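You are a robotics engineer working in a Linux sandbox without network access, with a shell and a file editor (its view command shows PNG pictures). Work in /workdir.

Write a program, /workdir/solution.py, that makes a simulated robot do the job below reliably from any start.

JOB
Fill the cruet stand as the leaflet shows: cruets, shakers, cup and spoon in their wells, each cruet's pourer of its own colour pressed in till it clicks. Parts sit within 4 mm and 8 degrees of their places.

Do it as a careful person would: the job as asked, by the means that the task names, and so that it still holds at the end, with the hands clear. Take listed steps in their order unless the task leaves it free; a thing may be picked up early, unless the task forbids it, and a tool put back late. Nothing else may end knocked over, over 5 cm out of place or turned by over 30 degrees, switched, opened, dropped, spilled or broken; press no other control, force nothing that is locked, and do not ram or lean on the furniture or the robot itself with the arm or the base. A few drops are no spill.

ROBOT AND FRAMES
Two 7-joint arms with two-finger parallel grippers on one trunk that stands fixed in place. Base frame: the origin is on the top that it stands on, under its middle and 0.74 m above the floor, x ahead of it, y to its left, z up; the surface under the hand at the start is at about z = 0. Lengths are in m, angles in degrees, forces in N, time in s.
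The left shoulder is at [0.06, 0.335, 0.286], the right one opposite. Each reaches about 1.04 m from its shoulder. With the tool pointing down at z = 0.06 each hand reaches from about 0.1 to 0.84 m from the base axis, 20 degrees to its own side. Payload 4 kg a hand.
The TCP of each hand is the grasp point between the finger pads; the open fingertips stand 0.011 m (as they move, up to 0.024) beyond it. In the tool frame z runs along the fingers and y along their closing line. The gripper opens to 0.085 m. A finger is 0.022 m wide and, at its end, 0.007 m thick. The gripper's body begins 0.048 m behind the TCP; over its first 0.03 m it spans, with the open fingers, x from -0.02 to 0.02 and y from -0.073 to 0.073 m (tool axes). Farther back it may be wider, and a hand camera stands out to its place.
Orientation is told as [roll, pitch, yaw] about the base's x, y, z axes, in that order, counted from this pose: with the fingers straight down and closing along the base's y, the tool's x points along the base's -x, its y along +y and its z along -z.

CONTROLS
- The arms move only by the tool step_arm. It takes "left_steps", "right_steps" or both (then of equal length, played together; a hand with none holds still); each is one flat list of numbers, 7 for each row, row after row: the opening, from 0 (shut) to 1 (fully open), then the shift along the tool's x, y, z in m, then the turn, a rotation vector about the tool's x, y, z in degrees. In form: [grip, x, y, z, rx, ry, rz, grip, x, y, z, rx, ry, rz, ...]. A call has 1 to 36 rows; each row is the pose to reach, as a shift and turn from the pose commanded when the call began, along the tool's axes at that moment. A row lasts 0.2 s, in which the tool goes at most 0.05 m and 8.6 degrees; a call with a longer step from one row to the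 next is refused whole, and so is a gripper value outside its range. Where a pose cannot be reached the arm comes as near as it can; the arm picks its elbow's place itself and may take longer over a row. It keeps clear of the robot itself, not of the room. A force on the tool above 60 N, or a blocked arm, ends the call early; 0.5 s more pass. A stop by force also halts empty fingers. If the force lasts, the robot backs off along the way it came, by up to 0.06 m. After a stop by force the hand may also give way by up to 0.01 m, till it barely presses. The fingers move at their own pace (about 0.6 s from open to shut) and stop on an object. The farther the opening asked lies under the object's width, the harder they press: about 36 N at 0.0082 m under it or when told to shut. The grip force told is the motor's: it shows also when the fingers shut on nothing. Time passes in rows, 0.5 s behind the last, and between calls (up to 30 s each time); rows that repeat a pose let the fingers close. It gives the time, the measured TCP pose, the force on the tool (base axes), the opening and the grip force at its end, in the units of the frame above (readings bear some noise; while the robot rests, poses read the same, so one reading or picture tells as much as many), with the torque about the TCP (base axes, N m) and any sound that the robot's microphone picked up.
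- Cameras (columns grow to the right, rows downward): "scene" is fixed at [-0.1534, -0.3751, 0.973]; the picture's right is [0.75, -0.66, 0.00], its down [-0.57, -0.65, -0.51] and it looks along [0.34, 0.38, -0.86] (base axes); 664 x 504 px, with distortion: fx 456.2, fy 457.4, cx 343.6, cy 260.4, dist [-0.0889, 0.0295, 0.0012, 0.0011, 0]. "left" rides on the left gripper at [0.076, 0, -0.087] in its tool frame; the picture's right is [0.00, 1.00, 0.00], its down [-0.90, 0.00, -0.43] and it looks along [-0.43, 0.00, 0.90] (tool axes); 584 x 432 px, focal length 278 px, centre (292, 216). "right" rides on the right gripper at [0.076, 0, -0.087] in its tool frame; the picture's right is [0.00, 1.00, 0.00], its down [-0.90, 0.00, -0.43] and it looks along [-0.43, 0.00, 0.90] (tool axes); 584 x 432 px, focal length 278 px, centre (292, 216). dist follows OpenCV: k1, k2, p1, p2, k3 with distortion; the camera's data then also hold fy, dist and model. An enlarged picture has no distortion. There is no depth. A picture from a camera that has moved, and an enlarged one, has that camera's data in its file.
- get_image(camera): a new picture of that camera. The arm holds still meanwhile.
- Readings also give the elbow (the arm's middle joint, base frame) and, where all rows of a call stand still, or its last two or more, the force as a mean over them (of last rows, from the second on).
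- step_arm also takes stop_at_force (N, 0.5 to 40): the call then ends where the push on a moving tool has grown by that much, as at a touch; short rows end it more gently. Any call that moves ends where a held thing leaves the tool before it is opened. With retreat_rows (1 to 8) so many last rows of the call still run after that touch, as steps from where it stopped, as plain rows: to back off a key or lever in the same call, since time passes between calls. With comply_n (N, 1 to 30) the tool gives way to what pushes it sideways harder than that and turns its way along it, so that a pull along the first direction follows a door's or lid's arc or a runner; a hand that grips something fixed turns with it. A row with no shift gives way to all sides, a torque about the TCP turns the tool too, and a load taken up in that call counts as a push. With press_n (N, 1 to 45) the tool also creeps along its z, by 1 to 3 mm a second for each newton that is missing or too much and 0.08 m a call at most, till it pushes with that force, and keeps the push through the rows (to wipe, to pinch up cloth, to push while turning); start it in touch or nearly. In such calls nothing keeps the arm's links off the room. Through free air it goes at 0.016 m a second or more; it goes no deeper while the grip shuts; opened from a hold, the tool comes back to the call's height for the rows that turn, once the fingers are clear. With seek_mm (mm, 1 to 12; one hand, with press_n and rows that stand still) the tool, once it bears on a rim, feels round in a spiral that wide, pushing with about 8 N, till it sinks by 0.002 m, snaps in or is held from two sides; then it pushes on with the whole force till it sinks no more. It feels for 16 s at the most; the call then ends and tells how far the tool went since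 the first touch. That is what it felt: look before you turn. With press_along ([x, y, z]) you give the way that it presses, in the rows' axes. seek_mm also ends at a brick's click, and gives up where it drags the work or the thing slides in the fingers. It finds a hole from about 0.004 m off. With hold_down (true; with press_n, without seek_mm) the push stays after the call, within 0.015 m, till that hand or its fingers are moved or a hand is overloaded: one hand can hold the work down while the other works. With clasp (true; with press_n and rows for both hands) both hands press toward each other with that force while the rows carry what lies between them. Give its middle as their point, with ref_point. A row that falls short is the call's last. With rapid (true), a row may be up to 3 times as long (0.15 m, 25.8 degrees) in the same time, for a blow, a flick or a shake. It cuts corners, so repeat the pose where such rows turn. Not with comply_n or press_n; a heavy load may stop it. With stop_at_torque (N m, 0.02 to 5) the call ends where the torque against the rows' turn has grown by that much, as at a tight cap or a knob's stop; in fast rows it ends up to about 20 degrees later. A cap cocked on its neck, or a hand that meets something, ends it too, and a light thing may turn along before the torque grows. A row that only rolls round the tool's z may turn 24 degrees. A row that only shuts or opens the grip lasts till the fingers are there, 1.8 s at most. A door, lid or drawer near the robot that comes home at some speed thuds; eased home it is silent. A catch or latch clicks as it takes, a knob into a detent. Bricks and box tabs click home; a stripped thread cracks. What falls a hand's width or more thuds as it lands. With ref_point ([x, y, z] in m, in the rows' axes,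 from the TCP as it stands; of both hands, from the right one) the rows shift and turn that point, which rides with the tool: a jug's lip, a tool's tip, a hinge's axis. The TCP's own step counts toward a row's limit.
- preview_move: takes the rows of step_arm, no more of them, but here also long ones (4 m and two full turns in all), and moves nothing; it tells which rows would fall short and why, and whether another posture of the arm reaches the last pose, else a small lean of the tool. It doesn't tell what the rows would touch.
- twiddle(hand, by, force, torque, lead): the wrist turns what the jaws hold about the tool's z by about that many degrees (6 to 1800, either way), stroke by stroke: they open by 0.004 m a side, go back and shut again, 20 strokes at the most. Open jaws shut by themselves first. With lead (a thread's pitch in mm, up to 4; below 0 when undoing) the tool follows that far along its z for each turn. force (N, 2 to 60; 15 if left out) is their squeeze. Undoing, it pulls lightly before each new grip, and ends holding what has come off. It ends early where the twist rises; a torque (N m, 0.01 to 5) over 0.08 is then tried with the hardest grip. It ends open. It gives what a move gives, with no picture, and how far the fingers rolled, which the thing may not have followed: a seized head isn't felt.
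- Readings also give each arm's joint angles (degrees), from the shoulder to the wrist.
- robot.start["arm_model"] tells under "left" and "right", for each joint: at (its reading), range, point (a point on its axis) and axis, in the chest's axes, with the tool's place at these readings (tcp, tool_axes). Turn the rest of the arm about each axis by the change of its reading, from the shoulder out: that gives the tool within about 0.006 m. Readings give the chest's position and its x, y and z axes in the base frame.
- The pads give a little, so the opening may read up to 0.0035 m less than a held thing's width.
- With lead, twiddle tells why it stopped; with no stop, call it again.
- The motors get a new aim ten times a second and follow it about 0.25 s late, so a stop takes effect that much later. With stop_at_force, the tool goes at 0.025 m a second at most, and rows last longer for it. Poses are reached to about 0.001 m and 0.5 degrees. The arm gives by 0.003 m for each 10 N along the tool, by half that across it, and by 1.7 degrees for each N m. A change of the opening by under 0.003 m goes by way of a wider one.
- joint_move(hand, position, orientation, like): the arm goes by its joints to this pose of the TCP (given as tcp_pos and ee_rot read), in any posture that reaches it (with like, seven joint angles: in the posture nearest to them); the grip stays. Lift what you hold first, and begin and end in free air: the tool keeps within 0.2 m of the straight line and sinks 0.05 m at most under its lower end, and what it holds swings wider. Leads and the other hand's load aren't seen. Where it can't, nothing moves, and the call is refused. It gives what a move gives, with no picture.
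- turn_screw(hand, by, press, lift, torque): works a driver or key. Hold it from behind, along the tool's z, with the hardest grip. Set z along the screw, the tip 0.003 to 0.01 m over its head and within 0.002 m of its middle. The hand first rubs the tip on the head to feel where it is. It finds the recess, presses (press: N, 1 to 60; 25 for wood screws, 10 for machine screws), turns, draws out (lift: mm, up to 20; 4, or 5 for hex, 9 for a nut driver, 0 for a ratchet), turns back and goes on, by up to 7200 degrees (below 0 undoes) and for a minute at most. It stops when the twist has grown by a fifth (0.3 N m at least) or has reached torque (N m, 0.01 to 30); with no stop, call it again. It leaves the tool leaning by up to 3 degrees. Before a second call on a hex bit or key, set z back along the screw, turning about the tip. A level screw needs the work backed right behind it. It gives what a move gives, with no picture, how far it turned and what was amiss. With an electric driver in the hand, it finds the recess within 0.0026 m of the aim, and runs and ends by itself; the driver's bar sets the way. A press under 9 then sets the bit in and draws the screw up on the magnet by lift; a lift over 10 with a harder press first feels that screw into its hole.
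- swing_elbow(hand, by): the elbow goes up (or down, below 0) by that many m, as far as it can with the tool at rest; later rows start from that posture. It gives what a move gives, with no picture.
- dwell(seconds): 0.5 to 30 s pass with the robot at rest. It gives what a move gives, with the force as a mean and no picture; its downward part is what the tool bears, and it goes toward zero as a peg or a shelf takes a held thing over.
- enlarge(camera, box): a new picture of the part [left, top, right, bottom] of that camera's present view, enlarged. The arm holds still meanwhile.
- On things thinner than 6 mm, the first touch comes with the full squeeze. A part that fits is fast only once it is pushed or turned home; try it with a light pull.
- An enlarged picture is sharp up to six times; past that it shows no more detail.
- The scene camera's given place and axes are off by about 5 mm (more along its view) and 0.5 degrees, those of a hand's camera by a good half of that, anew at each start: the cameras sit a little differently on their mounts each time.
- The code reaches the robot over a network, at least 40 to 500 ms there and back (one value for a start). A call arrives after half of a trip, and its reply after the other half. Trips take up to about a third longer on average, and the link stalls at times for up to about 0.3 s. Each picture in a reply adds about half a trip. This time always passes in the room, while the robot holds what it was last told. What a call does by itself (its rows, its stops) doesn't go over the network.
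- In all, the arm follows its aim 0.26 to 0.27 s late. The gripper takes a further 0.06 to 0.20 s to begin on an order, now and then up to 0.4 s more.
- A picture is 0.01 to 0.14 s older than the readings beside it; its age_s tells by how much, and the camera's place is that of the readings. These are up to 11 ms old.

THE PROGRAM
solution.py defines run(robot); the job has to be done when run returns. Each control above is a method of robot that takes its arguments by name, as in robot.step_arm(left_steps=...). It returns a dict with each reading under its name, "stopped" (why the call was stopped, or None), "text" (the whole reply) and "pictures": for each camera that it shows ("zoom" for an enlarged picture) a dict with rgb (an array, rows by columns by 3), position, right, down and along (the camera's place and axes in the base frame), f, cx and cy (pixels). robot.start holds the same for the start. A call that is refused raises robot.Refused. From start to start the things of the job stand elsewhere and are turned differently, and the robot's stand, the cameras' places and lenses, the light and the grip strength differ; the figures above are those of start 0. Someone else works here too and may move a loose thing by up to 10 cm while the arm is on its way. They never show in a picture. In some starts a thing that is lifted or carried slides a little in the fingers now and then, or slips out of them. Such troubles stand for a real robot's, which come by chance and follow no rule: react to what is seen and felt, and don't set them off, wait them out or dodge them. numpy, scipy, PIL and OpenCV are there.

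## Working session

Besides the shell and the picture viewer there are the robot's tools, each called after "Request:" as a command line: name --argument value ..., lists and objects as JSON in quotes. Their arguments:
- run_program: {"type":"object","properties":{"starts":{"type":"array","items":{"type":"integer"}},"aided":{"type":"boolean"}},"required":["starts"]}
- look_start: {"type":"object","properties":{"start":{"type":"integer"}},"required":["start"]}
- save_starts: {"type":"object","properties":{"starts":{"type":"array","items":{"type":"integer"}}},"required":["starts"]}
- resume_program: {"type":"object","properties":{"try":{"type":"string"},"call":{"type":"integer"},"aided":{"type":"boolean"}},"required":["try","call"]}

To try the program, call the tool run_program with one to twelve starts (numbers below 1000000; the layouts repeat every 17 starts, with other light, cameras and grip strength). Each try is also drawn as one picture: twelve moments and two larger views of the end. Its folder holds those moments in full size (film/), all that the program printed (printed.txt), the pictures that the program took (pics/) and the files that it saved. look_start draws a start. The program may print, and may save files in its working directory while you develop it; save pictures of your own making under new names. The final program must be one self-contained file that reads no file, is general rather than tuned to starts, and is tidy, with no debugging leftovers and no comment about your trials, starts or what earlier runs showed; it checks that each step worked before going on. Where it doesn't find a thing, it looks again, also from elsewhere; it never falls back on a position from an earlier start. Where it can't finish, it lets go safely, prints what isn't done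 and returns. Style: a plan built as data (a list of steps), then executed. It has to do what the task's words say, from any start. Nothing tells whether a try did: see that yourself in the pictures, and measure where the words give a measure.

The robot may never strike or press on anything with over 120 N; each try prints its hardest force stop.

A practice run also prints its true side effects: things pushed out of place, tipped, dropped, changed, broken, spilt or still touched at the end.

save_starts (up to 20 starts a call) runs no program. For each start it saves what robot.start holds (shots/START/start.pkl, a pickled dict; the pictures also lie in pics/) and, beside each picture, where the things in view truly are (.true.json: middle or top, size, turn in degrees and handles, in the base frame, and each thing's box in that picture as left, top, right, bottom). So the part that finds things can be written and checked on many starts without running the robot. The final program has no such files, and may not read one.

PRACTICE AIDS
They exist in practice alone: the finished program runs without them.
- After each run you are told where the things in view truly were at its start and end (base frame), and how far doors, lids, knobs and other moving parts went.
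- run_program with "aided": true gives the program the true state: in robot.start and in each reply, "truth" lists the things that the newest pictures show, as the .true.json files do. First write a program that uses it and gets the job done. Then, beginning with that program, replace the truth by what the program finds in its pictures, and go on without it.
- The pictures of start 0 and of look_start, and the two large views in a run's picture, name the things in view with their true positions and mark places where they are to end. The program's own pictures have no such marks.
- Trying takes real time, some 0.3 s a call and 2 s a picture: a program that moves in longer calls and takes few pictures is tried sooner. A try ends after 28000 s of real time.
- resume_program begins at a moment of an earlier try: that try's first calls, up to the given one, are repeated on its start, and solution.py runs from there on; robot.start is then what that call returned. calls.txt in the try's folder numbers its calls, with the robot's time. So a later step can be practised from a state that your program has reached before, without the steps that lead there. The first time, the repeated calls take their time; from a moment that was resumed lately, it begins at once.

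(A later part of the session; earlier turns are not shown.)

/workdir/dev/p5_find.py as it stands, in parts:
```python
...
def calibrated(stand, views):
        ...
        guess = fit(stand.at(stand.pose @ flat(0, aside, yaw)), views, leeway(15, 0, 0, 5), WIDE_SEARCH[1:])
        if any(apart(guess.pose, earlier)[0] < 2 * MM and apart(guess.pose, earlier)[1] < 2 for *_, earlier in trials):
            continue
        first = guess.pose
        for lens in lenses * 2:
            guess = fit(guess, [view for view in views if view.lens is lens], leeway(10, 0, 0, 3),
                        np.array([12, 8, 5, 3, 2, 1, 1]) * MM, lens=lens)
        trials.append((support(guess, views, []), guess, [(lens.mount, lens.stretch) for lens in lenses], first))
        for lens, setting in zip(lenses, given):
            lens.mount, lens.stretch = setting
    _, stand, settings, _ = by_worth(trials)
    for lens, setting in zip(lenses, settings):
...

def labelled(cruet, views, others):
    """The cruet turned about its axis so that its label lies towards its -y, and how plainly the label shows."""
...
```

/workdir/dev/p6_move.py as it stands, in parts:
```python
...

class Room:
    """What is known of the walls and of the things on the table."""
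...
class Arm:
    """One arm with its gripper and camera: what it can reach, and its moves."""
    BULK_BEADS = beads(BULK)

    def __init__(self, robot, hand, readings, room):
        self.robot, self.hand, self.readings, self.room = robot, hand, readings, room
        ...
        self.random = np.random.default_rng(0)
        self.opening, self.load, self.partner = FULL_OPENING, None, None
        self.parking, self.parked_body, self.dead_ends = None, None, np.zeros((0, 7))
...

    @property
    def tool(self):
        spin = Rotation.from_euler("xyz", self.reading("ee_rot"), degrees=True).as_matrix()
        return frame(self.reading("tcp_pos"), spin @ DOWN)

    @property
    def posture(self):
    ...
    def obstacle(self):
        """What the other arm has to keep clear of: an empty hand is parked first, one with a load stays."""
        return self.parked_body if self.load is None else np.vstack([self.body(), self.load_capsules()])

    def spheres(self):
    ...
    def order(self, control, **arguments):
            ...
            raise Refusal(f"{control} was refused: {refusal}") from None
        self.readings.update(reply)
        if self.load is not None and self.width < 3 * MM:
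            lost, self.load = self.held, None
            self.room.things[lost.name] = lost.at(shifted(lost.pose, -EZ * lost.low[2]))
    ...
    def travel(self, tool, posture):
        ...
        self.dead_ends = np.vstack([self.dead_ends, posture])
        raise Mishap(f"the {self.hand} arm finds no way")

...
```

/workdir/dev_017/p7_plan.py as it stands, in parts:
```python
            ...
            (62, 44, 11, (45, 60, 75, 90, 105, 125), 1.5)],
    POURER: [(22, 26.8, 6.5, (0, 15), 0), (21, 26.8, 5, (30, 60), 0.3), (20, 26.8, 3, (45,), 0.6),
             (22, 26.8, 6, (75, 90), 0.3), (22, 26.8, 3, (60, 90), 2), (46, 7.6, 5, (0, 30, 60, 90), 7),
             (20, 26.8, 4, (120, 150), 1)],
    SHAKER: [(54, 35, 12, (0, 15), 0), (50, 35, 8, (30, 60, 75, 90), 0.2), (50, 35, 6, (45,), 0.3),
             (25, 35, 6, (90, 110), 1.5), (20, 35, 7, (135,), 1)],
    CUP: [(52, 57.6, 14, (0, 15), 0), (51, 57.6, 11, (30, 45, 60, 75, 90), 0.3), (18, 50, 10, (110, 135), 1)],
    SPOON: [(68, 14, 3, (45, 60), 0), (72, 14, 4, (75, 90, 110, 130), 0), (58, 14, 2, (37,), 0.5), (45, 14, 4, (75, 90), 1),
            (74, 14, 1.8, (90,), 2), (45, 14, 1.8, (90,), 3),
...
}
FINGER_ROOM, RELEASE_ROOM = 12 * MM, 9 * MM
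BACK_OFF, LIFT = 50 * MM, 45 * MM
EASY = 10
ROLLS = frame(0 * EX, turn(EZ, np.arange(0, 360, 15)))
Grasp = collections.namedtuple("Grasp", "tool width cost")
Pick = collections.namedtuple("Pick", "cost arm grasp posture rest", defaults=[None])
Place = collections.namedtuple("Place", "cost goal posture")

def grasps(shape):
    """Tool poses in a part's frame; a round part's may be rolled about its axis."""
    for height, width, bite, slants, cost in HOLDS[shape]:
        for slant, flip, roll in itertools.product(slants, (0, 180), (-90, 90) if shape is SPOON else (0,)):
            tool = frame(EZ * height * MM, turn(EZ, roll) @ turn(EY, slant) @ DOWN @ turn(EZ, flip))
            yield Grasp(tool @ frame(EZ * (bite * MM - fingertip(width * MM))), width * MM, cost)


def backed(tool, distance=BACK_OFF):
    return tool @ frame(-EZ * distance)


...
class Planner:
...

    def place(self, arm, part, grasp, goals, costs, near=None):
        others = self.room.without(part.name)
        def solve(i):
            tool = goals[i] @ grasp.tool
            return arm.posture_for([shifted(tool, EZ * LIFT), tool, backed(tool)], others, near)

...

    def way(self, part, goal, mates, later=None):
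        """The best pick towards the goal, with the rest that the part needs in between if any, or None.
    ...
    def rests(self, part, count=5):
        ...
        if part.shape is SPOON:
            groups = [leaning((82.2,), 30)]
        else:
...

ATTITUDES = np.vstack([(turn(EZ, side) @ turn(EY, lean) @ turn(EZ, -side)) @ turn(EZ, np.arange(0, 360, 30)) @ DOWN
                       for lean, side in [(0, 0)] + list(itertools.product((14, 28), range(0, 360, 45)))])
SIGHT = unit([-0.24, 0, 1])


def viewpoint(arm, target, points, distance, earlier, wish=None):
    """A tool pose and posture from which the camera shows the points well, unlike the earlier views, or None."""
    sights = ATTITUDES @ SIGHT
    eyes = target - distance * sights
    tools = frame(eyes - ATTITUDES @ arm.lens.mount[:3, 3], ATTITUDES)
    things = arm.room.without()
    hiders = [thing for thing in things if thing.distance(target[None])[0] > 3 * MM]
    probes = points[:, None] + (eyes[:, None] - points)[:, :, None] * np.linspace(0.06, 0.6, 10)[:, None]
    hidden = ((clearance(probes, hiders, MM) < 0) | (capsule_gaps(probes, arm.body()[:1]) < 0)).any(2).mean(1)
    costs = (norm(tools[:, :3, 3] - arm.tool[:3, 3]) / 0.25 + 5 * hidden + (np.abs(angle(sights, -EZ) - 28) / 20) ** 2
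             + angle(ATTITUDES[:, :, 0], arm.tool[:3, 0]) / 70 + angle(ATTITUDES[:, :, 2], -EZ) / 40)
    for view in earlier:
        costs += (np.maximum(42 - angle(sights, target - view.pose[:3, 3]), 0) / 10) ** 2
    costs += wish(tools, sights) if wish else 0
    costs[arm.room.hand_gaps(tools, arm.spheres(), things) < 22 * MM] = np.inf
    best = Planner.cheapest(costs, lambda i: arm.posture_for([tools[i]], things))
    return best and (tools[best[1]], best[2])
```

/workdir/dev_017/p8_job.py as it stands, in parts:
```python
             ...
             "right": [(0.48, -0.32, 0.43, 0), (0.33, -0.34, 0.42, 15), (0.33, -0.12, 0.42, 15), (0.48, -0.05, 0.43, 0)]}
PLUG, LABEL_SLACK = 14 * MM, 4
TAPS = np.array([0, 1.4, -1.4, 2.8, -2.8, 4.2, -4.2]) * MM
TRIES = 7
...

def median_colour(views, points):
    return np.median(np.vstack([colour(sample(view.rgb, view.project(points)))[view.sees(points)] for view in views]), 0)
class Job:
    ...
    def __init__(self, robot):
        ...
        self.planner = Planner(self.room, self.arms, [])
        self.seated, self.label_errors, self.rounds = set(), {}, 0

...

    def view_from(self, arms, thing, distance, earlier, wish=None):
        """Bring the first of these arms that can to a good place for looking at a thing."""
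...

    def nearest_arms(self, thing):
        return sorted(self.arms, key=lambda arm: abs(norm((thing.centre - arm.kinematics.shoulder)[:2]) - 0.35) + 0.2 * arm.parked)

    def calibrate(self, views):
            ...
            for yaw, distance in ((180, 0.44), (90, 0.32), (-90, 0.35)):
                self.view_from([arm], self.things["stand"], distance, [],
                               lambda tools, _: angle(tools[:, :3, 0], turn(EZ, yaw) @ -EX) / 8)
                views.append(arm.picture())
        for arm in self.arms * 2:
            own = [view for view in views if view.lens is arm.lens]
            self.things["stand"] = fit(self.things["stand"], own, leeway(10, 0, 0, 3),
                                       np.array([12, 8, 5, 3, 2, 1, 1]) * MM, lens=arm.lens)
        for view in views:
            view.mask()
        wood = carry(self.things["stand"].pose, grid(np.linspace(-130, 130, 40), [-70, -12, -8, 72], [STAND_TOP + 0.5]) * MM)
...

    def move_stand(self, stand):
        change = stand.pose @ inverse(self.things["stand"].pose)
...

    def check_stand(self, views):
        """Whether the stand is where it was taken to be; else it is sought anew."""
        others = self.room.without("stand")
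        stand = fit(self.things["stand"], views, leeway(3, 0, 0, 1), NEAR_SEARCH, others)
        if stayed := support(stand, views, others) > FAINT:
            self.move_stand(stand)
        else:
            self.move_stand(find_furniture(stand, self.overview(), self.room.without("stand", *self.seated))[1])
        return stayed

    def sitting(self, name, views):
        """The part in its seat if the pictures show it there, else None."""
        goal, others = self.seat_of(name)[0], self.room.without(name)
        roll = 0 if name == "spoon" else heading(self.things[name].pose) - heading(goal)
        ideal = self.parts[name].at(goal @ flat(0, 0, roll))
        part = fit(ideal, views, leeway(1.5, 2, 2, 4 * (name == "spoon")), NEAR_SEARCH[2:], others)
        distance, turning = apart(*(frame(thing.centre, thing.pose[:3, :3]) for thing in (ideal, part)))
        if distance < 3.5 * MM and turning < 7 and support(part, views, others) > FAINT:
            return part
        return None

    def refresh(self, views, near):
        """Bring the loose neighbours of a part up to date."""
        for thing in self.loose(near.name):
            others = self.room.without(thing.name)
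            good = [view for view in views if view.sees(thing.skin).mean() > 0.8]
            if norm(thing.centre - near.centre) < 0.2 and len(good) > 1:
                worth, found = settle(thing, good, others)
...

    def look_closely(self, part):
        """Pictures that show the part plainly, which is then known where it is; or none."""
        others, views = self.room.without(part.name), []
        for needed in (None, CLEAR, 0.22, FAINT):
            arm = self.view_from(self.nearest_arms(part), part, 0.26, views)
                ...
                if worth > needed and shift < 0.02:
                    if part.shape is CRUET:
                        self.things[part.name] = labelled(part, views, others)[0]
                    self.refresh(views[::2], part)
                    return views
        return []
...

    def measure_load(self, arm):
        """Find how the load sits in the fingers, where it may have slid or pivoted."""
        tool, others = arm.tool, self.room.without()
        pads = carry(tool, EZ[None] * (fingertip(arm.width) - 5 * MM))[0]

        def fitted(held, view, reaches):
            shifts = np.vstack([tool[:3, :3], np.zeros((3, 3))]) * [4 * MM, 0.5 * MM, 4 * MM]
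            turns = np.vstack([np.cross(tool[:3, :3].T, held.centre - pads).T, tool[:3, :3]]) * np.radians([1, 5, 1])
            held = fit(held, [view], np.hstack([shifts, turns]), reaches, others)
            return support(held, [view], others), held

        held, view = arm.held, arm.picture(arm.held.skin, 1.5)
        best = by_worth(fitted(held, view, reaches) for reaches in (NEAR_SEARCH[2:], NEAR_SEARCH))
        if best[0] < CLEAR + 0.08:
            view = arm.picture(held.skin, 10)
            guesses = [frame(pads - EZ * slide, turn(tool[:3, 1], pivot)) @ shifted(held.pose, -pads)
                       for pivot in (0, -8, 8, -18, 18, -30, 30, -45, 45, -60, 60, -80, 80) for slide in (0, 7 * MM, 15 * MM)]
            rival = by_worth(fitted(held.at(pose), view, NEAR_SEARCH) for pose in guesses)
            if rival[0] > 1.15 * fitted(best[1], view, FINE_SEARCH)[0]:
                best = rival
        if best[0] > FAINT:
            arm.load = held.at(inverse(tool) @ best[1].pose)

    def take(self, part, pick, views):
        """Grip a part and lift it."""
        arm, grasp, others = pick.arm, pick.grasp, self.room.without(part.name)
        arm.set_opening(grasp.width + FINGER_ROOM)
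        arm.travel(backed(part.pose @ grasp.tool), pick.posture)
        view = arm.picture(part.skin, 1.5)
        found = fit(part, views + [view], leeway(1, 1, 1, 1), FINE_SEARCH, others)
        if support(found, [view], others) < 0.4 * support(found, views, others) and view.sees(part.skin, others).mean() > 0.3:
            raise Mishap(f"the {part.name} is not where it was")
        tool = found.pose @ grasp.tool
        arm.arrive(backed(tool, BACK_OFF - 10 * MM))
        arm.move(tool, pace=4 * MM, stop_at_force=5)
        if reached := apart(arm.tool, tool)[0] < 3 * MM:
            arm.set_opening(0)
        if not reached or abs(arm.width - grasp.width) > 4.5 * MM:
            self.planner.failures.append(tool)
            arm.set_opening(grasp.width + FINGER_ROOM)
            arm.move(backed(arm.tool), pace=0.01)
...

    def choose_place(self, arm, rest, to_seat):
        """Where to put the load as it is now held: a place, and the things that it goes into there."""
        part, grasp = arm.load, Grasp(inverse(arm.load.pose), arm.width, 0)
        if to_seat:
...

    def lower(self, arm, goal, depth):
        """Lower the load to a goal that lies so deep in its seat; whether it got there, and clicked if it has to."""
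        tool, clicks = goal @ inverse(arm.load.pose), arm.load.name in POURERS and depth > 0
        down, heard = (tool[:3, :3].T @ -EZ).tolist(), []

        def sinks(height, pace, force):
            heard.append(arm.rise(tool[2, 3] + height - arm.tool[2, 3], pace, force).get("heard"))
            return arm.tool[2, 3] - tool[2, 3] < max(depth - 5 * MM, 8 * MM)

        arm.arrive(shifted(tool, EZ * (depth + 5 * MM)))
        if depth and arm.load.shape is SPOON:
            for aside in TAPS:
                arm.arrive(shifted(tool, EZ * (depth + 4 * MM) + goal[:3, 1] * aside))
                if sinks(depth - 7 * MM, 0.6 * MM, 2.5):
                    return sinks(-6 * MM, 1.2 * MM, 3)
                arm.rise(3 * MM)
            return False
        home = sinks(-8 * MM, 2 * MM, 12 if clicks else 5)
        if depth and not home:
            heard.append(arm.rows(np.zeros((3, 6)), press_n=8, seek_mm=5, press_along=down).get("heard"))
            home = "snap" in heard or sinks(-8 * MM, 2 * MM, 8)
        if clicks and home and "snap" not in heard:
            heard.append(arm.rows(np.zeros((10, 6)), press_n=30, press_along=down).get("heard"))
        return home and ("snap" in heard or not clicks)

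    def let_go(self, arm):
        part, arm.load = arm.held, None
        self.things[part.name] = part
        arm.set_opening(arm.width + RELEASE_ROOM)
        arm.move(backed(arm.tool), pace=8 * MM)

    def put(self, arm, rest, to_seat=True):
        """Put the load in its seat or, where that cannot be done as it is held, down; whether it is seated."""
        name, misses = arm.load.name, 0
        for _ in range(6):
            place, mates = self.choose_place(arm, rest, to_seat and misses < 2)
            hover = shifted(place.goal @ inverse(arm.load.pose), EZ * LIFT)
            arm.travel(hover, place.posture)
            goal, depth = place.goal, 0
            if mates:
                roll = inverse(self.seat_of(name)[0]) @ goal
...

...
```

```bash
cd /workdir && python - <<'EOF'
p='dev/p5_find.py'; s=open(p).read()
s=s.replace('''        if any(apart(guess.pose, earlier)[0] < 2 * MM and apart(guess.pose, earlier)[1] < 2 for *_, earlier in trials):
            continue
        first = guess.pose
''','')
s=s.replace("for lens in lenses], first))","for lens in lenses]))").replace("_, stand, settings, _ = by_worth(trials)","_, stand, settings = by_worth(trials)")
s=s.replace('''def labelled(cruet''','''def in_fingers(held, tool, pads, views, others):
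    """A held part fitted to the pictures, after its support; it may have slid or pivoted between the pads."""

    def fitted(guess, reaches):
        shifts = np.vstack([tool[:3, :3], np.zeros((3, 3))]) * [4 * MM, 0.5 * MM, 4 * MM]
        turns = np.vstack([np.cross(tool[:3, :3].T, guess.centre - pads).T, tool[:3, :3]]) * np.radians([0.7, 3, 0.7])
        guess = fit(guess, views, np.hstack([shifts, turns]), reaches, others)
        return support(guess, views, others), guess

    def slid(pivot, shift):
        return held.at(frame(pads + shift, turn(tool[:3, 1], pivot)) @ shifted(held.pose, -pads))

    best = by_worth(fitted(slid(0, -EZ * drop * MM), NEAR_SEARCH[2:]) for drop in (0, 5, 10))
    rival = by_worth(fitted(slid(0, tool[:3, :3] @ shift * MM), NEAR_SEARCH[1:]) for shift in grid((-8, 0, 8), [0], (0, 8, 16)))
    if max(best[0], rival[0]) < CLEAR + 0.1:
        rival = by_worth([rival] + [fitted(slid(side * pivot, -EZ * drop * MM), NEAR_SEARCH)
                                    for pivot in (8, 18, 30, 45, 60, 80) for side in (-1, 1) for drop in (0, 9)])
    return rival if rival[0] > 1.15 * best[0] else best


def labelled(cruet''')
open(p,'w').write(s)

p='dev/p7_plan.py'; s=open(p).read()
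a=s.index("    POURER: [(22"); b=s.index("    SHAKER: [(54")
s=s[:a]+'''    POURER: [(22, 26.8, 6.5, (0,), 0), (22, 26.8, 6.5, (15,), 0.3), (22, 26.8, 5, (30,), 0.6), (22.5, 26.8, 3.5, (45,), 1),
             (27, 26.8, 6, (60, 75), 0.8), (26, 26.8, 6, (90,), 0.8), (26, 26.8, 3, (60, 90), 2.5),
             (46, 7.6, 5, (0, 30, 60, 90), 7), (20, 26.8, 4, (120, 150), 1)],
'''+s[b:]
a=s.index("    SPOON: [(68"); b=s.index("FINGER_ROOM, RELEASE_ROOM")
s=s[:a]+'''    SPOON: [(69, 14, 1, (45,), 0), (70, 14, 2.5, (52,), 0), (71, 14, 4, (60,), 0), (74, 14, 6.5, (75, 90), 0),
            (69, 14, 6, (45, 60), -1), (65, 14, 6, (37,), -1), (74, 14, 3, (110, 130), 0), (45, 14, 4, (75, 90), 1),
            (74, 14, 2.5, (90,), 2), (110.5, 45, 8, (45, 60, 90), 9), (110.5, 45, 3.5, (60, 90), 10)],
}
OVERTURNED_SPOON_HOLDS = [(32, 14, 1.2, (90,), 0), (45, 14, 1.2, (90,), 1), (110.5, 45, 1.2, (90,), 6)]
'''+s[b:]
s=s.replace("BACK_OFF, LIFT = 50 * MM, 45 * MM","BACK_OFF, LIFT = 50 * MM, 50 * MM")
a=s.index("def grasps(shape):"); b=s.index("def backed(")
s=s[:a]+'''def grasps(shape):
    """Tool poses in a part's frame; a round part's may be rolled about its axis."""
    sides = [(0, HOLDS[shape])] if shape is not SPOON else [(-90, HOLDS[shape]), (90, OVERTURNED_SPOON_HOLDS)]
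    for roll, holds in sides:
        for height, width, bite, slants, cost in holds:
            for slant, flip in itertools.product(slants, (0, 180)):
                tool = frame(EZ * height * MM, turn(EZ, roll) @ turn(EY, slant) @ DOWN @ turn(EZ, flip))
                yield Grasp(tool @ frame(EZ * (bite * MM - fingertip(width * MM))), width * MM, cost)


'''+s[b:]

s=s.replace('''    def way(self, part, goal, mates, later=None):''','''    def first_pick(self, part):
        """The best pick of a part, whatever is to be done with it, or None."""
        picks = [pick._replace(cost=pick.cost + grasp.cost) for grasp in grasps(part.shape) for arm in self.arms
                 if (pick := self.pick(arm, part, grasp, *self.pick_costs(part, grasp)))]
        return min(picks, key=lambda pick: pick.cost, default=None)

    def meeting(self, giver, goal, mates):
        """Where the giver holds out its load, and the pick by which the other hand takes it for the goal; or None."""
        load, taker, things, choices = giver.load, giver.partner, self.room.without(), []
        holding = placed(inverse(load.pose), hand_capsules(giver.width))
        for grasp in grasps(load.shape):
            spheres = hand_beads(grasp.width + FINGER_ROOM)
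            points = carry(np.array([backed(grasp.tool, d) for d in (0, 0.025, BACK_OFF)]), spheres[:, :3])
            if (capsule_gaps(points, holding) - spheres[:, 3]).min() < 8 * MM:
                continue
            place = self.place(taker, load, grasp, *self.place_costs(load, grasp, goal, mates), partner_body=giver.parked_body)
            for pose in MEETINGS if place else ():
                offer, tool = pose @ inverse(load.pose), pose @ grasp.tool
                if (given := giver.posture_for([offer, backed(offer, 0.1)], things)) and (taken := taker.posture_for(
                        [backed(tool, 0.1), tool], things, place.posture, giver.kinematics.capsules(given[1]))):
                    cost = grasp.cost + place.cost + given[0] + taken[0]
                    choices.append((cost, (offer, given[1]), Pick(cost, taker, grasp, taken[1])))
        return min(choices, key=lambda choice: choice[0])[1:] if choices else None

    def way(self, part, goal, mates, later=None):''')
s=s.replace('''    def place(self, arm, part, grasp, goals, costs, near=None):''','''    def place(self, arm, part, grasp, goals, costs, near=None, partner_body=None):''')
s=s.replace("backed(tool)], others, near)","backed(tool)], others, near, partner_body)")
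s=s.replace('''Grasp = collections''','''MEETINGS = flat(0.36, 0, np.arange(0, 360, 30), 0.25)
Grasp = collections''')

a=s.index("ATTITUDES = np.vstack")
s=s[:a]+'''ATTITUDES = np.vstack([(turn(EZ, side) @ turn(EY, lean) @ turn(EZ, -side)) @ turn(EZ, np.arange(0, 360, 30)) @ DOWN
                       for lean, side in [(0, 0)] + list(itertools.product((14, 28, 42, 56), range(0, 360, 30)))] * 2)
SIGHT = unit([-0.24, 0, 1])


def towards(direction):
    """A wish for viewpoint: to look from this direction."""
    return lambda tools, sights: (angle(sights, -direction) / 12) ** 2


def viewpoint(arm, target, points, distance, earlier, slope, wish=None):
    """A tool pose and posture from which the camera shows the points well, unlike the earlier views, or None."""
    sights, farther = ATTITUDES @ SIGHT, np.repeat([0, 1], len(ATTITUDES) // 2)
    eyes = target - (distance * (1 + 0.3 * farther))[:, None] * sights
    tools = frame(eyes - ATTITUDES @ arm.lens.mount[:3, 3], ATTITUDES)
    things, partner = arm.room.without(), arm.partner
    hiders = [thing for thing in things if thing.distance(target[None])[0] > 3 * MM]
    bodies = np.vstack([arm.room.fixtures] + [partner.body(hand=hand_capsules(partner.width))] * (partner.load is not None))
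    probes = points[:, None] + (eyes[:, None] - points)[:, :, None] * np.geomspace(0.04, 0.7, 12)[:, None]
    hidden = ((clearance(probes, hiders, MM) < 0) | (capsule_gaps(probes, bodies) < 0)).any(2).mean(1)
    costs = (norm(tools[:, :3, 3] - arm.tool[:3, 3]) / 0.25 + 8 * hidden + ((angle(sights, -EZ) - slope) / 15) ** 2
             + angle(ATTITUDES[:, :, 0], arm.tool[:3, 0]) / 70 + angle(ATTITUDES[:, :, 2], -EZ) / 40 + 1.5 * farther)
    for view in earlier:
        costs += (np.maximum(42 - angle(sights, target - view.pose[:3, 3]), 0) / 10) ** 2
    costs += wish(tools, sights) if wish else 0
    spheres = arm.spheres()

    def solve(i):
        return arm.room.hand_gaps(tools[i], spheres, things) > 22 * MM and arm.posture_for([tools[i]], things)

    best = Planner.cheapest(costs, solve)
    return best and (tools[best[1]], best[2])
'''
open(p,'w').write(s)

p='dev/p6_move.py'; s=open(p).read()
s=s.replace('''np.vstack([self.body(), self.load_capsules()])
''','''np.vstack([self.body(), self.load_capsules()]) + LEEWAY
''',1)
s=s.replace("    BULK_BEADS = beads(BULK)\n","    BULK_BEADS = beads(BULK)\n    STAND_OFF = np.array([0, 0, 0, 0, 0, 0, 25]) * MM\n").replace("+ LEEWAY","+ self.STAND_OFF")
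open(p,'w').write(s)
EOF
```

```text
(no output)
```

```bash
cd /workdir && python - <<'EOF'
p='dev/p8_job.py'; s=open(p).read()
def cut(a,b,new):
    global s
    i=s.index(a); j=s.index(b,i); s=s[:i]+new+s[j:]

s=s.replace("PLUG, LABEL_SLACK = 14 * MM, 4","PLUG, WELL_DEPTH, LABEL_SLACK = 14 * MM, (STAND_TOP - WELL_FLOOR) * MM, 4")
s=s.replace("self.seated, self.label_errors, self.rounds = set(), {}, 0","self.seated, self.label_errors, self.doubts, self.rounds = set(), {}, [], 0")
s=s.replace('''def median_colour(''','''def overturned(part):
    return part.shape is SPOON and part.pose[2, 1] > 0.5


def median_colour(''')

cut("    def view_from(self","    def nearest_arms",'''    def view_from(self, arms, thing, distance, earlier=(), slope=28, wish=None):
        """Bring the first of these arms that can to a good place for looking at a thing."""
        points = 0.8 * thing.skin[::len(thing.skin) // 14 + 1] + 0.2 * thing.centre
        points[:, 2] = np.maximum(points[:, 2], ground(points, self.room.without()) + 6 * MM)
        for arm in arms * 2:
            with contextlib.suppress(NoWay):
                if spot := viewpoint(arm, thing.centre, points, distance, earlier, slope, wish):
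                    arm.travel(*spot)
                    return arm
        raise NoWay(f"no place to look at the {thing.name} from")

''')
s=s.replace('''        return sorted(self.arms, key=lambda arm: abs(norm((thing.centre - arm.kinematics.shoulder)[:2]) - 0.35) + 0.2 * arm.parked)
''','''        """The arms with an empty hand, the handier one for this thing first."""
        return sorted((arm for arm in self.arms if arm.load is None),
                      key=lambda arm: abs(norm((thing.centre - arm.kinematics.shoulder)[:2]) - 0.35) + 0.2 * arm.parked)
''')
cut('''                self.view_from([arm], self.things["stand"], distance, [],''','''        for view in views:
            view.mask()''','''                self.view_from([arm], self.things["stand"], distance,
                               wish=lambda tools, _: angle(tools[:, :3, 0], turn(EZ, yaw) @ -EX) / 8)
                views.append(arm.picture())
        self.things["stand"] = calibrated(find_furniture(self.things["stand"], views, [])[1], views)
''')

cut("    def move_stand(self","    def refresh(self",'''    def check_stand(self, views):
        """Bring the stand and what is in it up to date; where it does not show, it is sought anew."""
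        old, others = self.things["stand"], self.room.without("stand")
        stand = fit(old, views, leeway(3, 0, 0, 1), NEAR_SEARCH, others)
        if support(stand, views, others) < CLEAR:
            views = []
            for _ in range(2):
                views.append(self.view_from(self.nearest_arms(old), old, 0.4, views).picture())
            stand = fit(old, views, leeway(8, 0, 0, 3), WIDE_SEARCH, others)
            worth, found = find_furniture(old, views, self.room.without("stand", *self.seated))
            if worth > max(1.3 * support(stand, views, others), 0.2) and apart(old.pose, found.pose)[1] < 90:
                stand = found
        change = stand.pose @ inverse(old.pose)
        self.things.update((name, self.things[name].at(change @ self.things[name].pose)) for name in ("stand", *self.seated))

    def sitting(self, name, views):
        """The part in its seat if the pictures show it there, else None."""
        goal, others = self.seat_of(name)[0], self.room.without(name)
        roll = frame(0 * EX, turn(EX, -2)) if name == "spoon" else flat(0, 0, heading(self.things[name].pose) - heading(goal))
        ideal = self.parts[name].at(goal @ roll)
        part = fit(ideal, views, leeway(1.5, 2, 2, 4 * (name == "spoon")), NEAR_SEARCH[1:], others)
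        distance, turning = apart(*(frame(thing.centre, thing.pose[:3, :3]) for thing in (ideal, part)))
        if distance < (5 if name == "spoon" else 3.5) * MM and turning < 7 and support(part, views, others) > FAINT:
            return part
        return None

''')

s=s.replace('''                    if part.shape is CRUET:
                        self.things[part.name] = labelled(part, views, others)[0]
                    self.refresh(views[::2], part)
''','''                    if part.shape is CRUET:
                        self.things[part.name] = self.find_label(part, views, others)
                    self.refresh(views[::2], part)
''')
s=s.replace('''    def look_closely(self, part):''','''    def find_label(self, cruet, views, others):
        """The cruet turned as its label tells; where that is not plain, it is looked at from the label's side."""
        for _ in range(2):
            cruet, plainness = labelled(cruet, views, others)
            if plainness > 0.35 or cruet.pose[2, 1] > 0.5:
                return cruet
            arm = self.view_from(self.nearest_arms(cruet), cruet, 0.26, views, 48, towards(0.9 * EZ - cruet.pose[:3, 1]))
            views = views + [arm.picture(cruet.skin)]
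        return labelled(cruet, views, others)[0]

    def look_closely(self, part):''')
s=s.replace("for needed in (None, CLEAR, 0.22, FAINT):","for needed in (None, CLEAR, 0.24, 0.18):")

cut("    def measure_load(self, arm):","    def choose_place(",'''    def measure_load(self, arm):
        """Find how the load sits in the fingers by the other hand's camera; its wide picture, if it could take one."""
        held, tool = arm.held, arm.tool
        views = [arm.picture(held.skin, 1.5)]
        try:
            watcher = self.view_from([arm.partner], held, 0.3, (), 58,
                                     lambda _, sights: (np.maximum(0.8 - np.abs(sights @ tool[:3, 1]), 0) / 0.15) ** 2)
        except NoWay:
            return []
        pads = carry(tool, EZ[None] * (fingertip(arm.width) - 5 * MM))[0]
        worth, held = in_fingers(held, tool, pads, [watcher.picture(held.skin, 1.7)], self.room.without())
        if worth > FAINT:
            arm.load = held.at(inverse(tool) @ held.pose)
        return [watcher.picture()]

    def close_on(self, arm, part, grasp, dig=0):
        """Reach for a part from close by, a little deeper if there is room for that, and shut the fingers."""
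        tool = part.pose @ grasp.tool
        arm.arrive(backed(tool, BACK_OFF - 10 * MM))
        if not arm.move(backed(tool, dig / 2), pace=4 * MM, stop_at_force=5)["stopped"] and dig:
            arm.move(backed(tool, -dig), pace=0.6 * MM, stop_at_force=2.5)
        missed = local(tool, arm.tool[:3, 3])
        if reached := missed[2] > -3 * MM and norm(missed[:2]) < 3 * MM:
            arm.set_opening(0)
        if not reached or abs(arm.width - grasp.width) > 4.5 * MM:
            self.planner.failures.append(tool)
            arm.set_opening(grasp.width + FINGER_ROOM)
            arm.move(backed(arm.tool), pace=0.01)
            raise Mishap(f"the fingers missed the {part.name}")
        arm.load, arm.sounds = part.at(frame(-missed * [1, 0, 1]) @ inverse(grasp.tool)), []

    def grip(self, part, pick, views):
        """Go to a part, make sure that it is still there, and grip it."""
        arm, grasp, others = pick.arm, pick.grasp, self.room.without(part.name)
        arm.set_opening(grasp.width + FINGER_ROOM)
        arm.travel(backed(part.pose @ grasp.tool), pick.posture)
        view = arm.picture(part.skin, 1.5)
        found = fit(part, views + [view], leeway(1, 1, 1, 1), FINE_SEARCH, others)
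        if (support(found, [view], others) < 0.4 * support(found, views, others)
                and not any(norm(part.centre - doubt) < 3 * MM for doubt in self.doubts)):
            self.doubts.append(part.centre)
            raise Mishap(f"the {part.name} may have been moved")
        self.close_on(arm, found, grasp, 4.5 * MM * (part.shape is SPOON))
        del self.things[part.name]
        self.seated.discard(part.name)

    def take(self, part, pick, views):
        self.grip(part, pick, views)
        pick.arm.rise(LIFT)

    def hand_over(self, giver):
        """Pass the load to the other hand, which takes it from its other side."""
        if not (meeting := self.planner.meeting(giver, *self.seat_of(giver.load.name))):
            raise Mishap(f"no way to hand the {giver.load.name} over")
        offer, pick = meeting
        giver.travel(*offer)
        self.measure_load(giver)
        pick.arm.set_opening(pick.grasp.width + FINGER_ROOM)
        pick.arm.travel(backed(giver.held.pose @ pick.grasp.tool, 0.1), pick.posture)
        self.close_on(pick.arm, giver.held, pick.grasp)
        giver.load = None
        giver.set_opening(giver.width + RELEASE_ROOM)
        giver.move(backed(giver.tool, 0.1))
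        giver.park()
        return pick.arm

''')

cut("    def lower(self","    def let_go(",'''    def lower(self, arm, goal, depth):
        """Lower the load to a goal that lies so deep in its seat; whether it has come to rest there."""
        tool = goal @ inverse(arm.load.pose)
        plug, down = arm.load.name in POURERS and depth > 0, (tool[:3, :3].T @ -EZ).tolist()

        def touches(height, pace, force):
            return bool(arm.rise(tool[2, 3] + height - arm.tool[2, 3], pace, force)["stopped"])

        def deep():
            return arm.tool[2, 3] - tool[2, 3] < max(depth - 5 * MM, 8 * MM)

        arm.arrive(shifted(tool, EZ * (depth + 8 * MM)))
        if not depth:
            return touches(-25 * MM, 1.5 * MM, 4)
        if arm.load.shape is SPOON:
            for aside in TAPS:
                arm.arrive(shifted(tool, EZ * (depth + 3 * MM) + goal[:3, :2] @ aside))
                if not touches(depth - 7 * MM, 0.6 * MM, 2.5):
                    home = touches(-8 * MM, 1.2 * MM, 3) and deep()
                    arm.move(shifted(arm.tool, goal[:3, 1] * 2 * MM), 0.25 * MM, stop_at_force=1.5)
                    return home
                arm.rise(3 * MM)
            return False
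        if not touches(-8 * MM, 2 * MM, 12 if plug else 5):
            return False
        if not deep() and "snap" not in arm.sounds:
            arm.rows(np.zeros((3, 6)), press_n=8, seek_mm=5, press_along=down)
            if not touches(-8 * MM, 2 * MM, 8):
                return False
        if plug and deep() and "snap" not in arm.sounds:
            arm.rows(np.zeros((8, 6)), press_n=22, press_along=down)
        return deep() or "snap" in arm.sounds

''')

cut("    def put(self, arm","    def free_hands",'''    def put(self, arm, rest, to_seat=True):
        """Put the load in its seat or, where that cannot be done as it is held, down; whether it is in its seat."""
        name, misses = arm.load.name, 0
        for _ in range(6):
            place, mates = self.choose_place(arm, rest, to_seat and misses < 2)
            hover, goal = shifted(place.goal @ inverse(arm.load.pose), EZ * LIFT), place.goal
            try:
                arm.travel(hover, place.posture)
            except NoWay:
                continue
            views = self.measure_load(arm)
            if mates:
                roll = inverse(self.seat_of(name)[0]) @ goal
                self.check_stand(views)
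                goal = self.seat_of(name)[0] @ roll
            distance, turning = apart(hover, shifted(goal @ inverse(arm.load.pose), EZ * LIFT))
            if distance > 25 * MM or turning > 10 or np.isinf(self.planner.place_costs(arm.load, arm.grasp, goal, mates)[1][0]):
                continue
            if self.lower(arm, goal, 0 if not mates else PLUG if name in POURERS else WELL_DEPTH):
                self.let_go(arm)
                return bool(mates)
            arm.rise(hover[2, 3] - arm.tool[2, 3])
            misses += 1
        raise Mishap(f"the {name} could not be put down")

''')
s=s.replace("part, grasp = arm.load, Grasp(inverse(arm.load.pose), arm.width, 0)","part, grasp = arm.load, arm.grasp")
s=s.replace('''TAPS = np.array([0, 1.4, -1.4, 2.8, -2.8, 4.2, -4.2]) * MM''','''TAPS = 1.4 * MM * np.array([(0, 0), (0, 1), (0, -1), (0, 2), (0, -2), (1, 0), (-1, 0), (1, 1), (-1, 1), (1, -1), (-1, -1)])''')

cut("    def bring(self","    # ---- the steps",'''    def press_home(self, pourer, views):
        """Press a pourer that stands in its cruet from straight above."""
        if not (pick := self.planner.first_pick(pourer)):
            raise Mishap(f"no way to press the {pourer.name}")
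        self.grip(pourer, pick, views)
        pick.arm.rows(np.zeros((12, 6)), press_n=35, press_along=(pick.arm.tool[:3, :3].T @ -EZ).tolist())
        self.let_go(pick.arm)
        return pick.arm

    def bring(self, name, may_wait):
        """One go at seating a part; False if it had better wait for the others of its step."""
        views, (goal, mates) = self.look(name), self.seat_of(name)
        part = self.things[name]
        if name in POURERS and norm(local(goal, part.pose[:3, 3])) < PLUG - 3 * MM and angle(part.pose[:3, 2], EZ) < 12:
            arm = self.press_home(part, views)
        else:
            way = self.planner.first_pick(part) if overturned(part) else self.planner.way(part, goal, mates)
            if may_wait and (way is None or way.cost > EASY):
                return False
            if way is None:
                self.clear_round(name)
                return True
            self.take(part, way, views)
            arm = self.hand_over(way.arm) if overturned(part) else way.arm
            if not self.put(arm, way.rest) or name in POURERS and "snap" not in arm.sounds:
                return True
        skin = self.things[name].skin
        if not (part := self.sitting(name, [each.picture(skin) for each in self.arms if not each.parked])):
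            raise Mishap(f"the {name} does not show in its seat")
        self.things[name] = part
        self.seated.add(name)
        return True

''')

cut('''            way = stand.pose[:3, :3] @ unit(side)''','''    def read_labels''','''            way = stand.pose[:3, :3] @ unit(side)
            arm = self.view_from(self.nearest_arms(stand), stand.at(shifted(stand.pose, EZ * 0.05)), 0.3, views,
                                 angle(way, EZ), towards(way))
            views += [arm.picture(), arm.picture(contents, 1.05)]
        self.check_stand(views)
        return views

''')
s=s.replace("self.stand_views([(-0.3, -1, 1.2), (0.3, -1, 1.2)])","self.stand_views([(-0.6, -1, 1), (0.6, -1, 1)])")
open(p,'w').write(s)

p='dev/p6_move.py'; s=open(p).read()
s=s.replace('''class Room:''','''class NoWay(Mishap):
    """An arm cannot get where it should."""


Grasp = collections.namedtuple("Grasp", "tool width cost")


class Room:''')
s=s.replace('''raise Mishap(f"the {self.hand} arm finds no way")''','''raise NoWay(f"the {self.hand} arm finds no way")''')
s=s.replace("self.opening, self.load, self.partner = FULL_OPENING, None, None","self.opening, self.load, self.sounds, self.partner = FULL_OPENING, None, [], None")
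s=s.replace("        self.readings.update(reply)\n","        self.readings.update(reply)\n        self.sounds.append(reply.get(\"heard\"))\n")
s=s.replace('''    @property
    def parked(self):''','''    @property
    def grasp(self):
        return Grasp(inverse(self.load.pose), self.width, 0)

    @property
    def parked(self):''')
open(p,'w').write(s)
p='dev/p7_plan.py'; s=open(p).read()
s=s.replace('''Grasp = collections.namedtuple("Grasp", "tool width cost")\n''','')
s=s.replace("[(32, 14, 1.2, (90,), 0), (45, 14, 1.2, (90,), 1), (110.5, 45, 1.2, (90,), 6)]","[(32, 14, -1.5, (90,), 0), (45, 14, -1.5, (90,), 1), (110.5, 45, -1.5, (90,), 6)]")
s=s.replace("groups = [leaning((82.2,), 30)]","groups = [leaning((82.2,), 30), leaning((90,), 90, 180)]")
open(p,'w').write(s)
EOF
cat > mock.py <<'EOF'
"""kinematic mock: runs the Job's logic with oracle perception.  python mock.py [-r] layouts..."""
import dv
from dv import *
class MView:
    def __init__(s,arm): s.pose=arm.tool@arm.lens.mount; s.f=278; s.lens=arm.lens
    def sees(s,p,t=()): return np.ones(len(p),bool)
class Mock:
    class Refused(Exception): pass
    def __init__(s,S): s.start=S; s.clock=0; s.job=None; s.calls=0
    def out(s,arm,q,w=None,stopped=None,heard=None):
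        setq(arm,q); s.calls+=1
        if w is not None: arm.readings[arm.hand+'_width']=w
        return dict(stopped=stopped,heard=heard)
    def dwell(s,seconds): s.clock+=seconds+.5; return dict(stopped=None)
    def joint_move(s,hand,position,orientation,like):
        a=s.job.arms[HANDS.index(hand)]; s.clock+=np.abs(a.posture-like).max()/20+1.2
        tool=frame(position,Rotation.from_euler('xyz',orientation,degrees=True).as_matrix()@DOWN)
        return s.out(a,a.kinematics.follow(np.array(like),tool))
    def step_arm(s,left_steps=None,right_steps=None,stop_at_force=None,**k):
        a=s.job.arms[left_steps is None]; rows=np.reshape(left_steps or right_steps,(-1,7)); t0,q=a.tool,a.posture; stop=None
        for r in rows:
            t=t0@frame(r[1:4],from_vector(np.radians(r[4:]))); q=a.kinematics.follow(q,t); s.clock+=.2
            if a.load is not None and stop_at_force and s.floor is not None and (t@a.load.pose)[2,3]<s.floor and t[2,3]<t0[2,3]-1e-4: stop='touch'; break
        if a.kinematics.slack(q)<0: print('   LIMIT',a.hand,np.round(q))
        s.clock+=.8; return s.out(a,q,max(rows[-1,0]*FULL_OPENING,s.block[a.hand]),stop,'snap' if stop else None)
def mock(i,change=None,names=None,verbose=False):
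    room,arms,parts=world(i); S=arms[0].robot.start; R=Mock(S); job=R.job=Job(R); R.block=dict(left=0,right=0); R.floor=None; notes=[]
    Arm.picture=lambda s,*a,**k: MView(s)
    dv.fit=lambda t,*a,**k:t; dv.support=lambda *a:0.5; dv.polish=lambda t,*a:(0.5,t); dv.labelled=lambda t,*a:(t,1); dv.in_fingers=lambda t,*a:(0.5,t); dv.settle=dv.polish
    job.refresh=lambda *a:None
    def close_on(arm,part,grasp,dig=0): R.block[arm.hand]=grasp.width; R.floor=None; Job.close_on(job,arm,part,grasp,dig)
    def lower(arm,goal,depth): R.floor=goal[2,3]; r=Job.lower(job,arm,goal,depth); R.floor=None; return r
    def let_go(arm): Job.let_go(job,arm); R.block[arm.hand]=0
    def put(arm,rest,to_seat=True):
        n,g=arm.load.name,arm.grasp; r=Job.put(job,arm,rest,to_seat)
        if not r or n=='spoon': notes.append('%s%s:%s%.0f/%.0f'%(n[:3],'' if r else '>rest',arm.hand[0],angle(g.tool[:3,2],-EZ),g.width*1e3))
        return r
    def measure(arm):
        r=Job.measure_load(job,arm)
        if not r: notes.append('nowatch:'+arm.load.name[:3])
        else:
            sight=unit(arm.held.centre-r[0].pose[:3,3]); W.append((np.degrees(np.arccos(abs(sight@arm.tool[:3,1]))),angle(sight,-EZ)))
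        return r
    W=[]; job.close_on,job.lower,job.let_go,job.put,job.measure_load=close_on,lower,let_go,put,measure
    dv.print=lambda *a: notes.append('!'+str(a[0])[:60]); t0=time.time()
    try:
        for arm in job.arms: arm.move(shifted(arm.tool,EZ*max(0.4-arm.tool[2,3],0)),pace=0.03)
        n=len(job.overview()) if not change else 8
        if n<8: notes.append('views%d'%n)
    except Mishap as e: notes.append('SURVEY '+str(e))
    job.things.update(room.things); job.room.bounds=room.bounds; job.room.unseen_height=0
    if change: change(job)
    for step,ns in PLAN[1:]:
        if names is None or step=='seat': getattr(job,step)([n for n in ns if names is None or n in names])
    if names is None: job.finish()
    W=np.array(W or [(0,0)])
    print(i,'sim%.0f cpu%.0f'%(R.clock,time.time()-t0),'watch %.0f/%.0f'%(np.median(W[:,0]),W[:,0].max()),'' if names is None or set(names)<=job.seated else 'FAIL',' '.join(list(dict.fromkeys(notes))[:9]).replace('!The cruet stand is filled.','OK'),flush=True)
    return job
if __name__=='__main__':
    for i in sys.argv[1:]: mock(int(i))
EOF
export OMP_NUM_THREADS=1; (timeout 280 python mock.py 1 > tmp/o1.txt 2>&1 &) ; timeout 280 python mock.py 7 2>&1 | tail -8; sleep 20; tail -8 tmp/o1.txt
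```

```text
               ~~~~~~~~~^^^^^^^^^^^^^^^^^^^^^^^^^^^^^
  File "/workdir/dev/p5_find.py", line 206, in find_part
    votes = Votes(views, tones, region, np.arange(2, 126, 4) * MM, 4 * MM,
                  [thing for thing in others if not isinstance(thing.shape, Blocks)])
  File "/workdir/dev/p5_find.py", line 45, in __init__
    free = view.open.copy()
           ^^^^^^^^^
AttributeError: 'MView' object has no attribute 'open'
```

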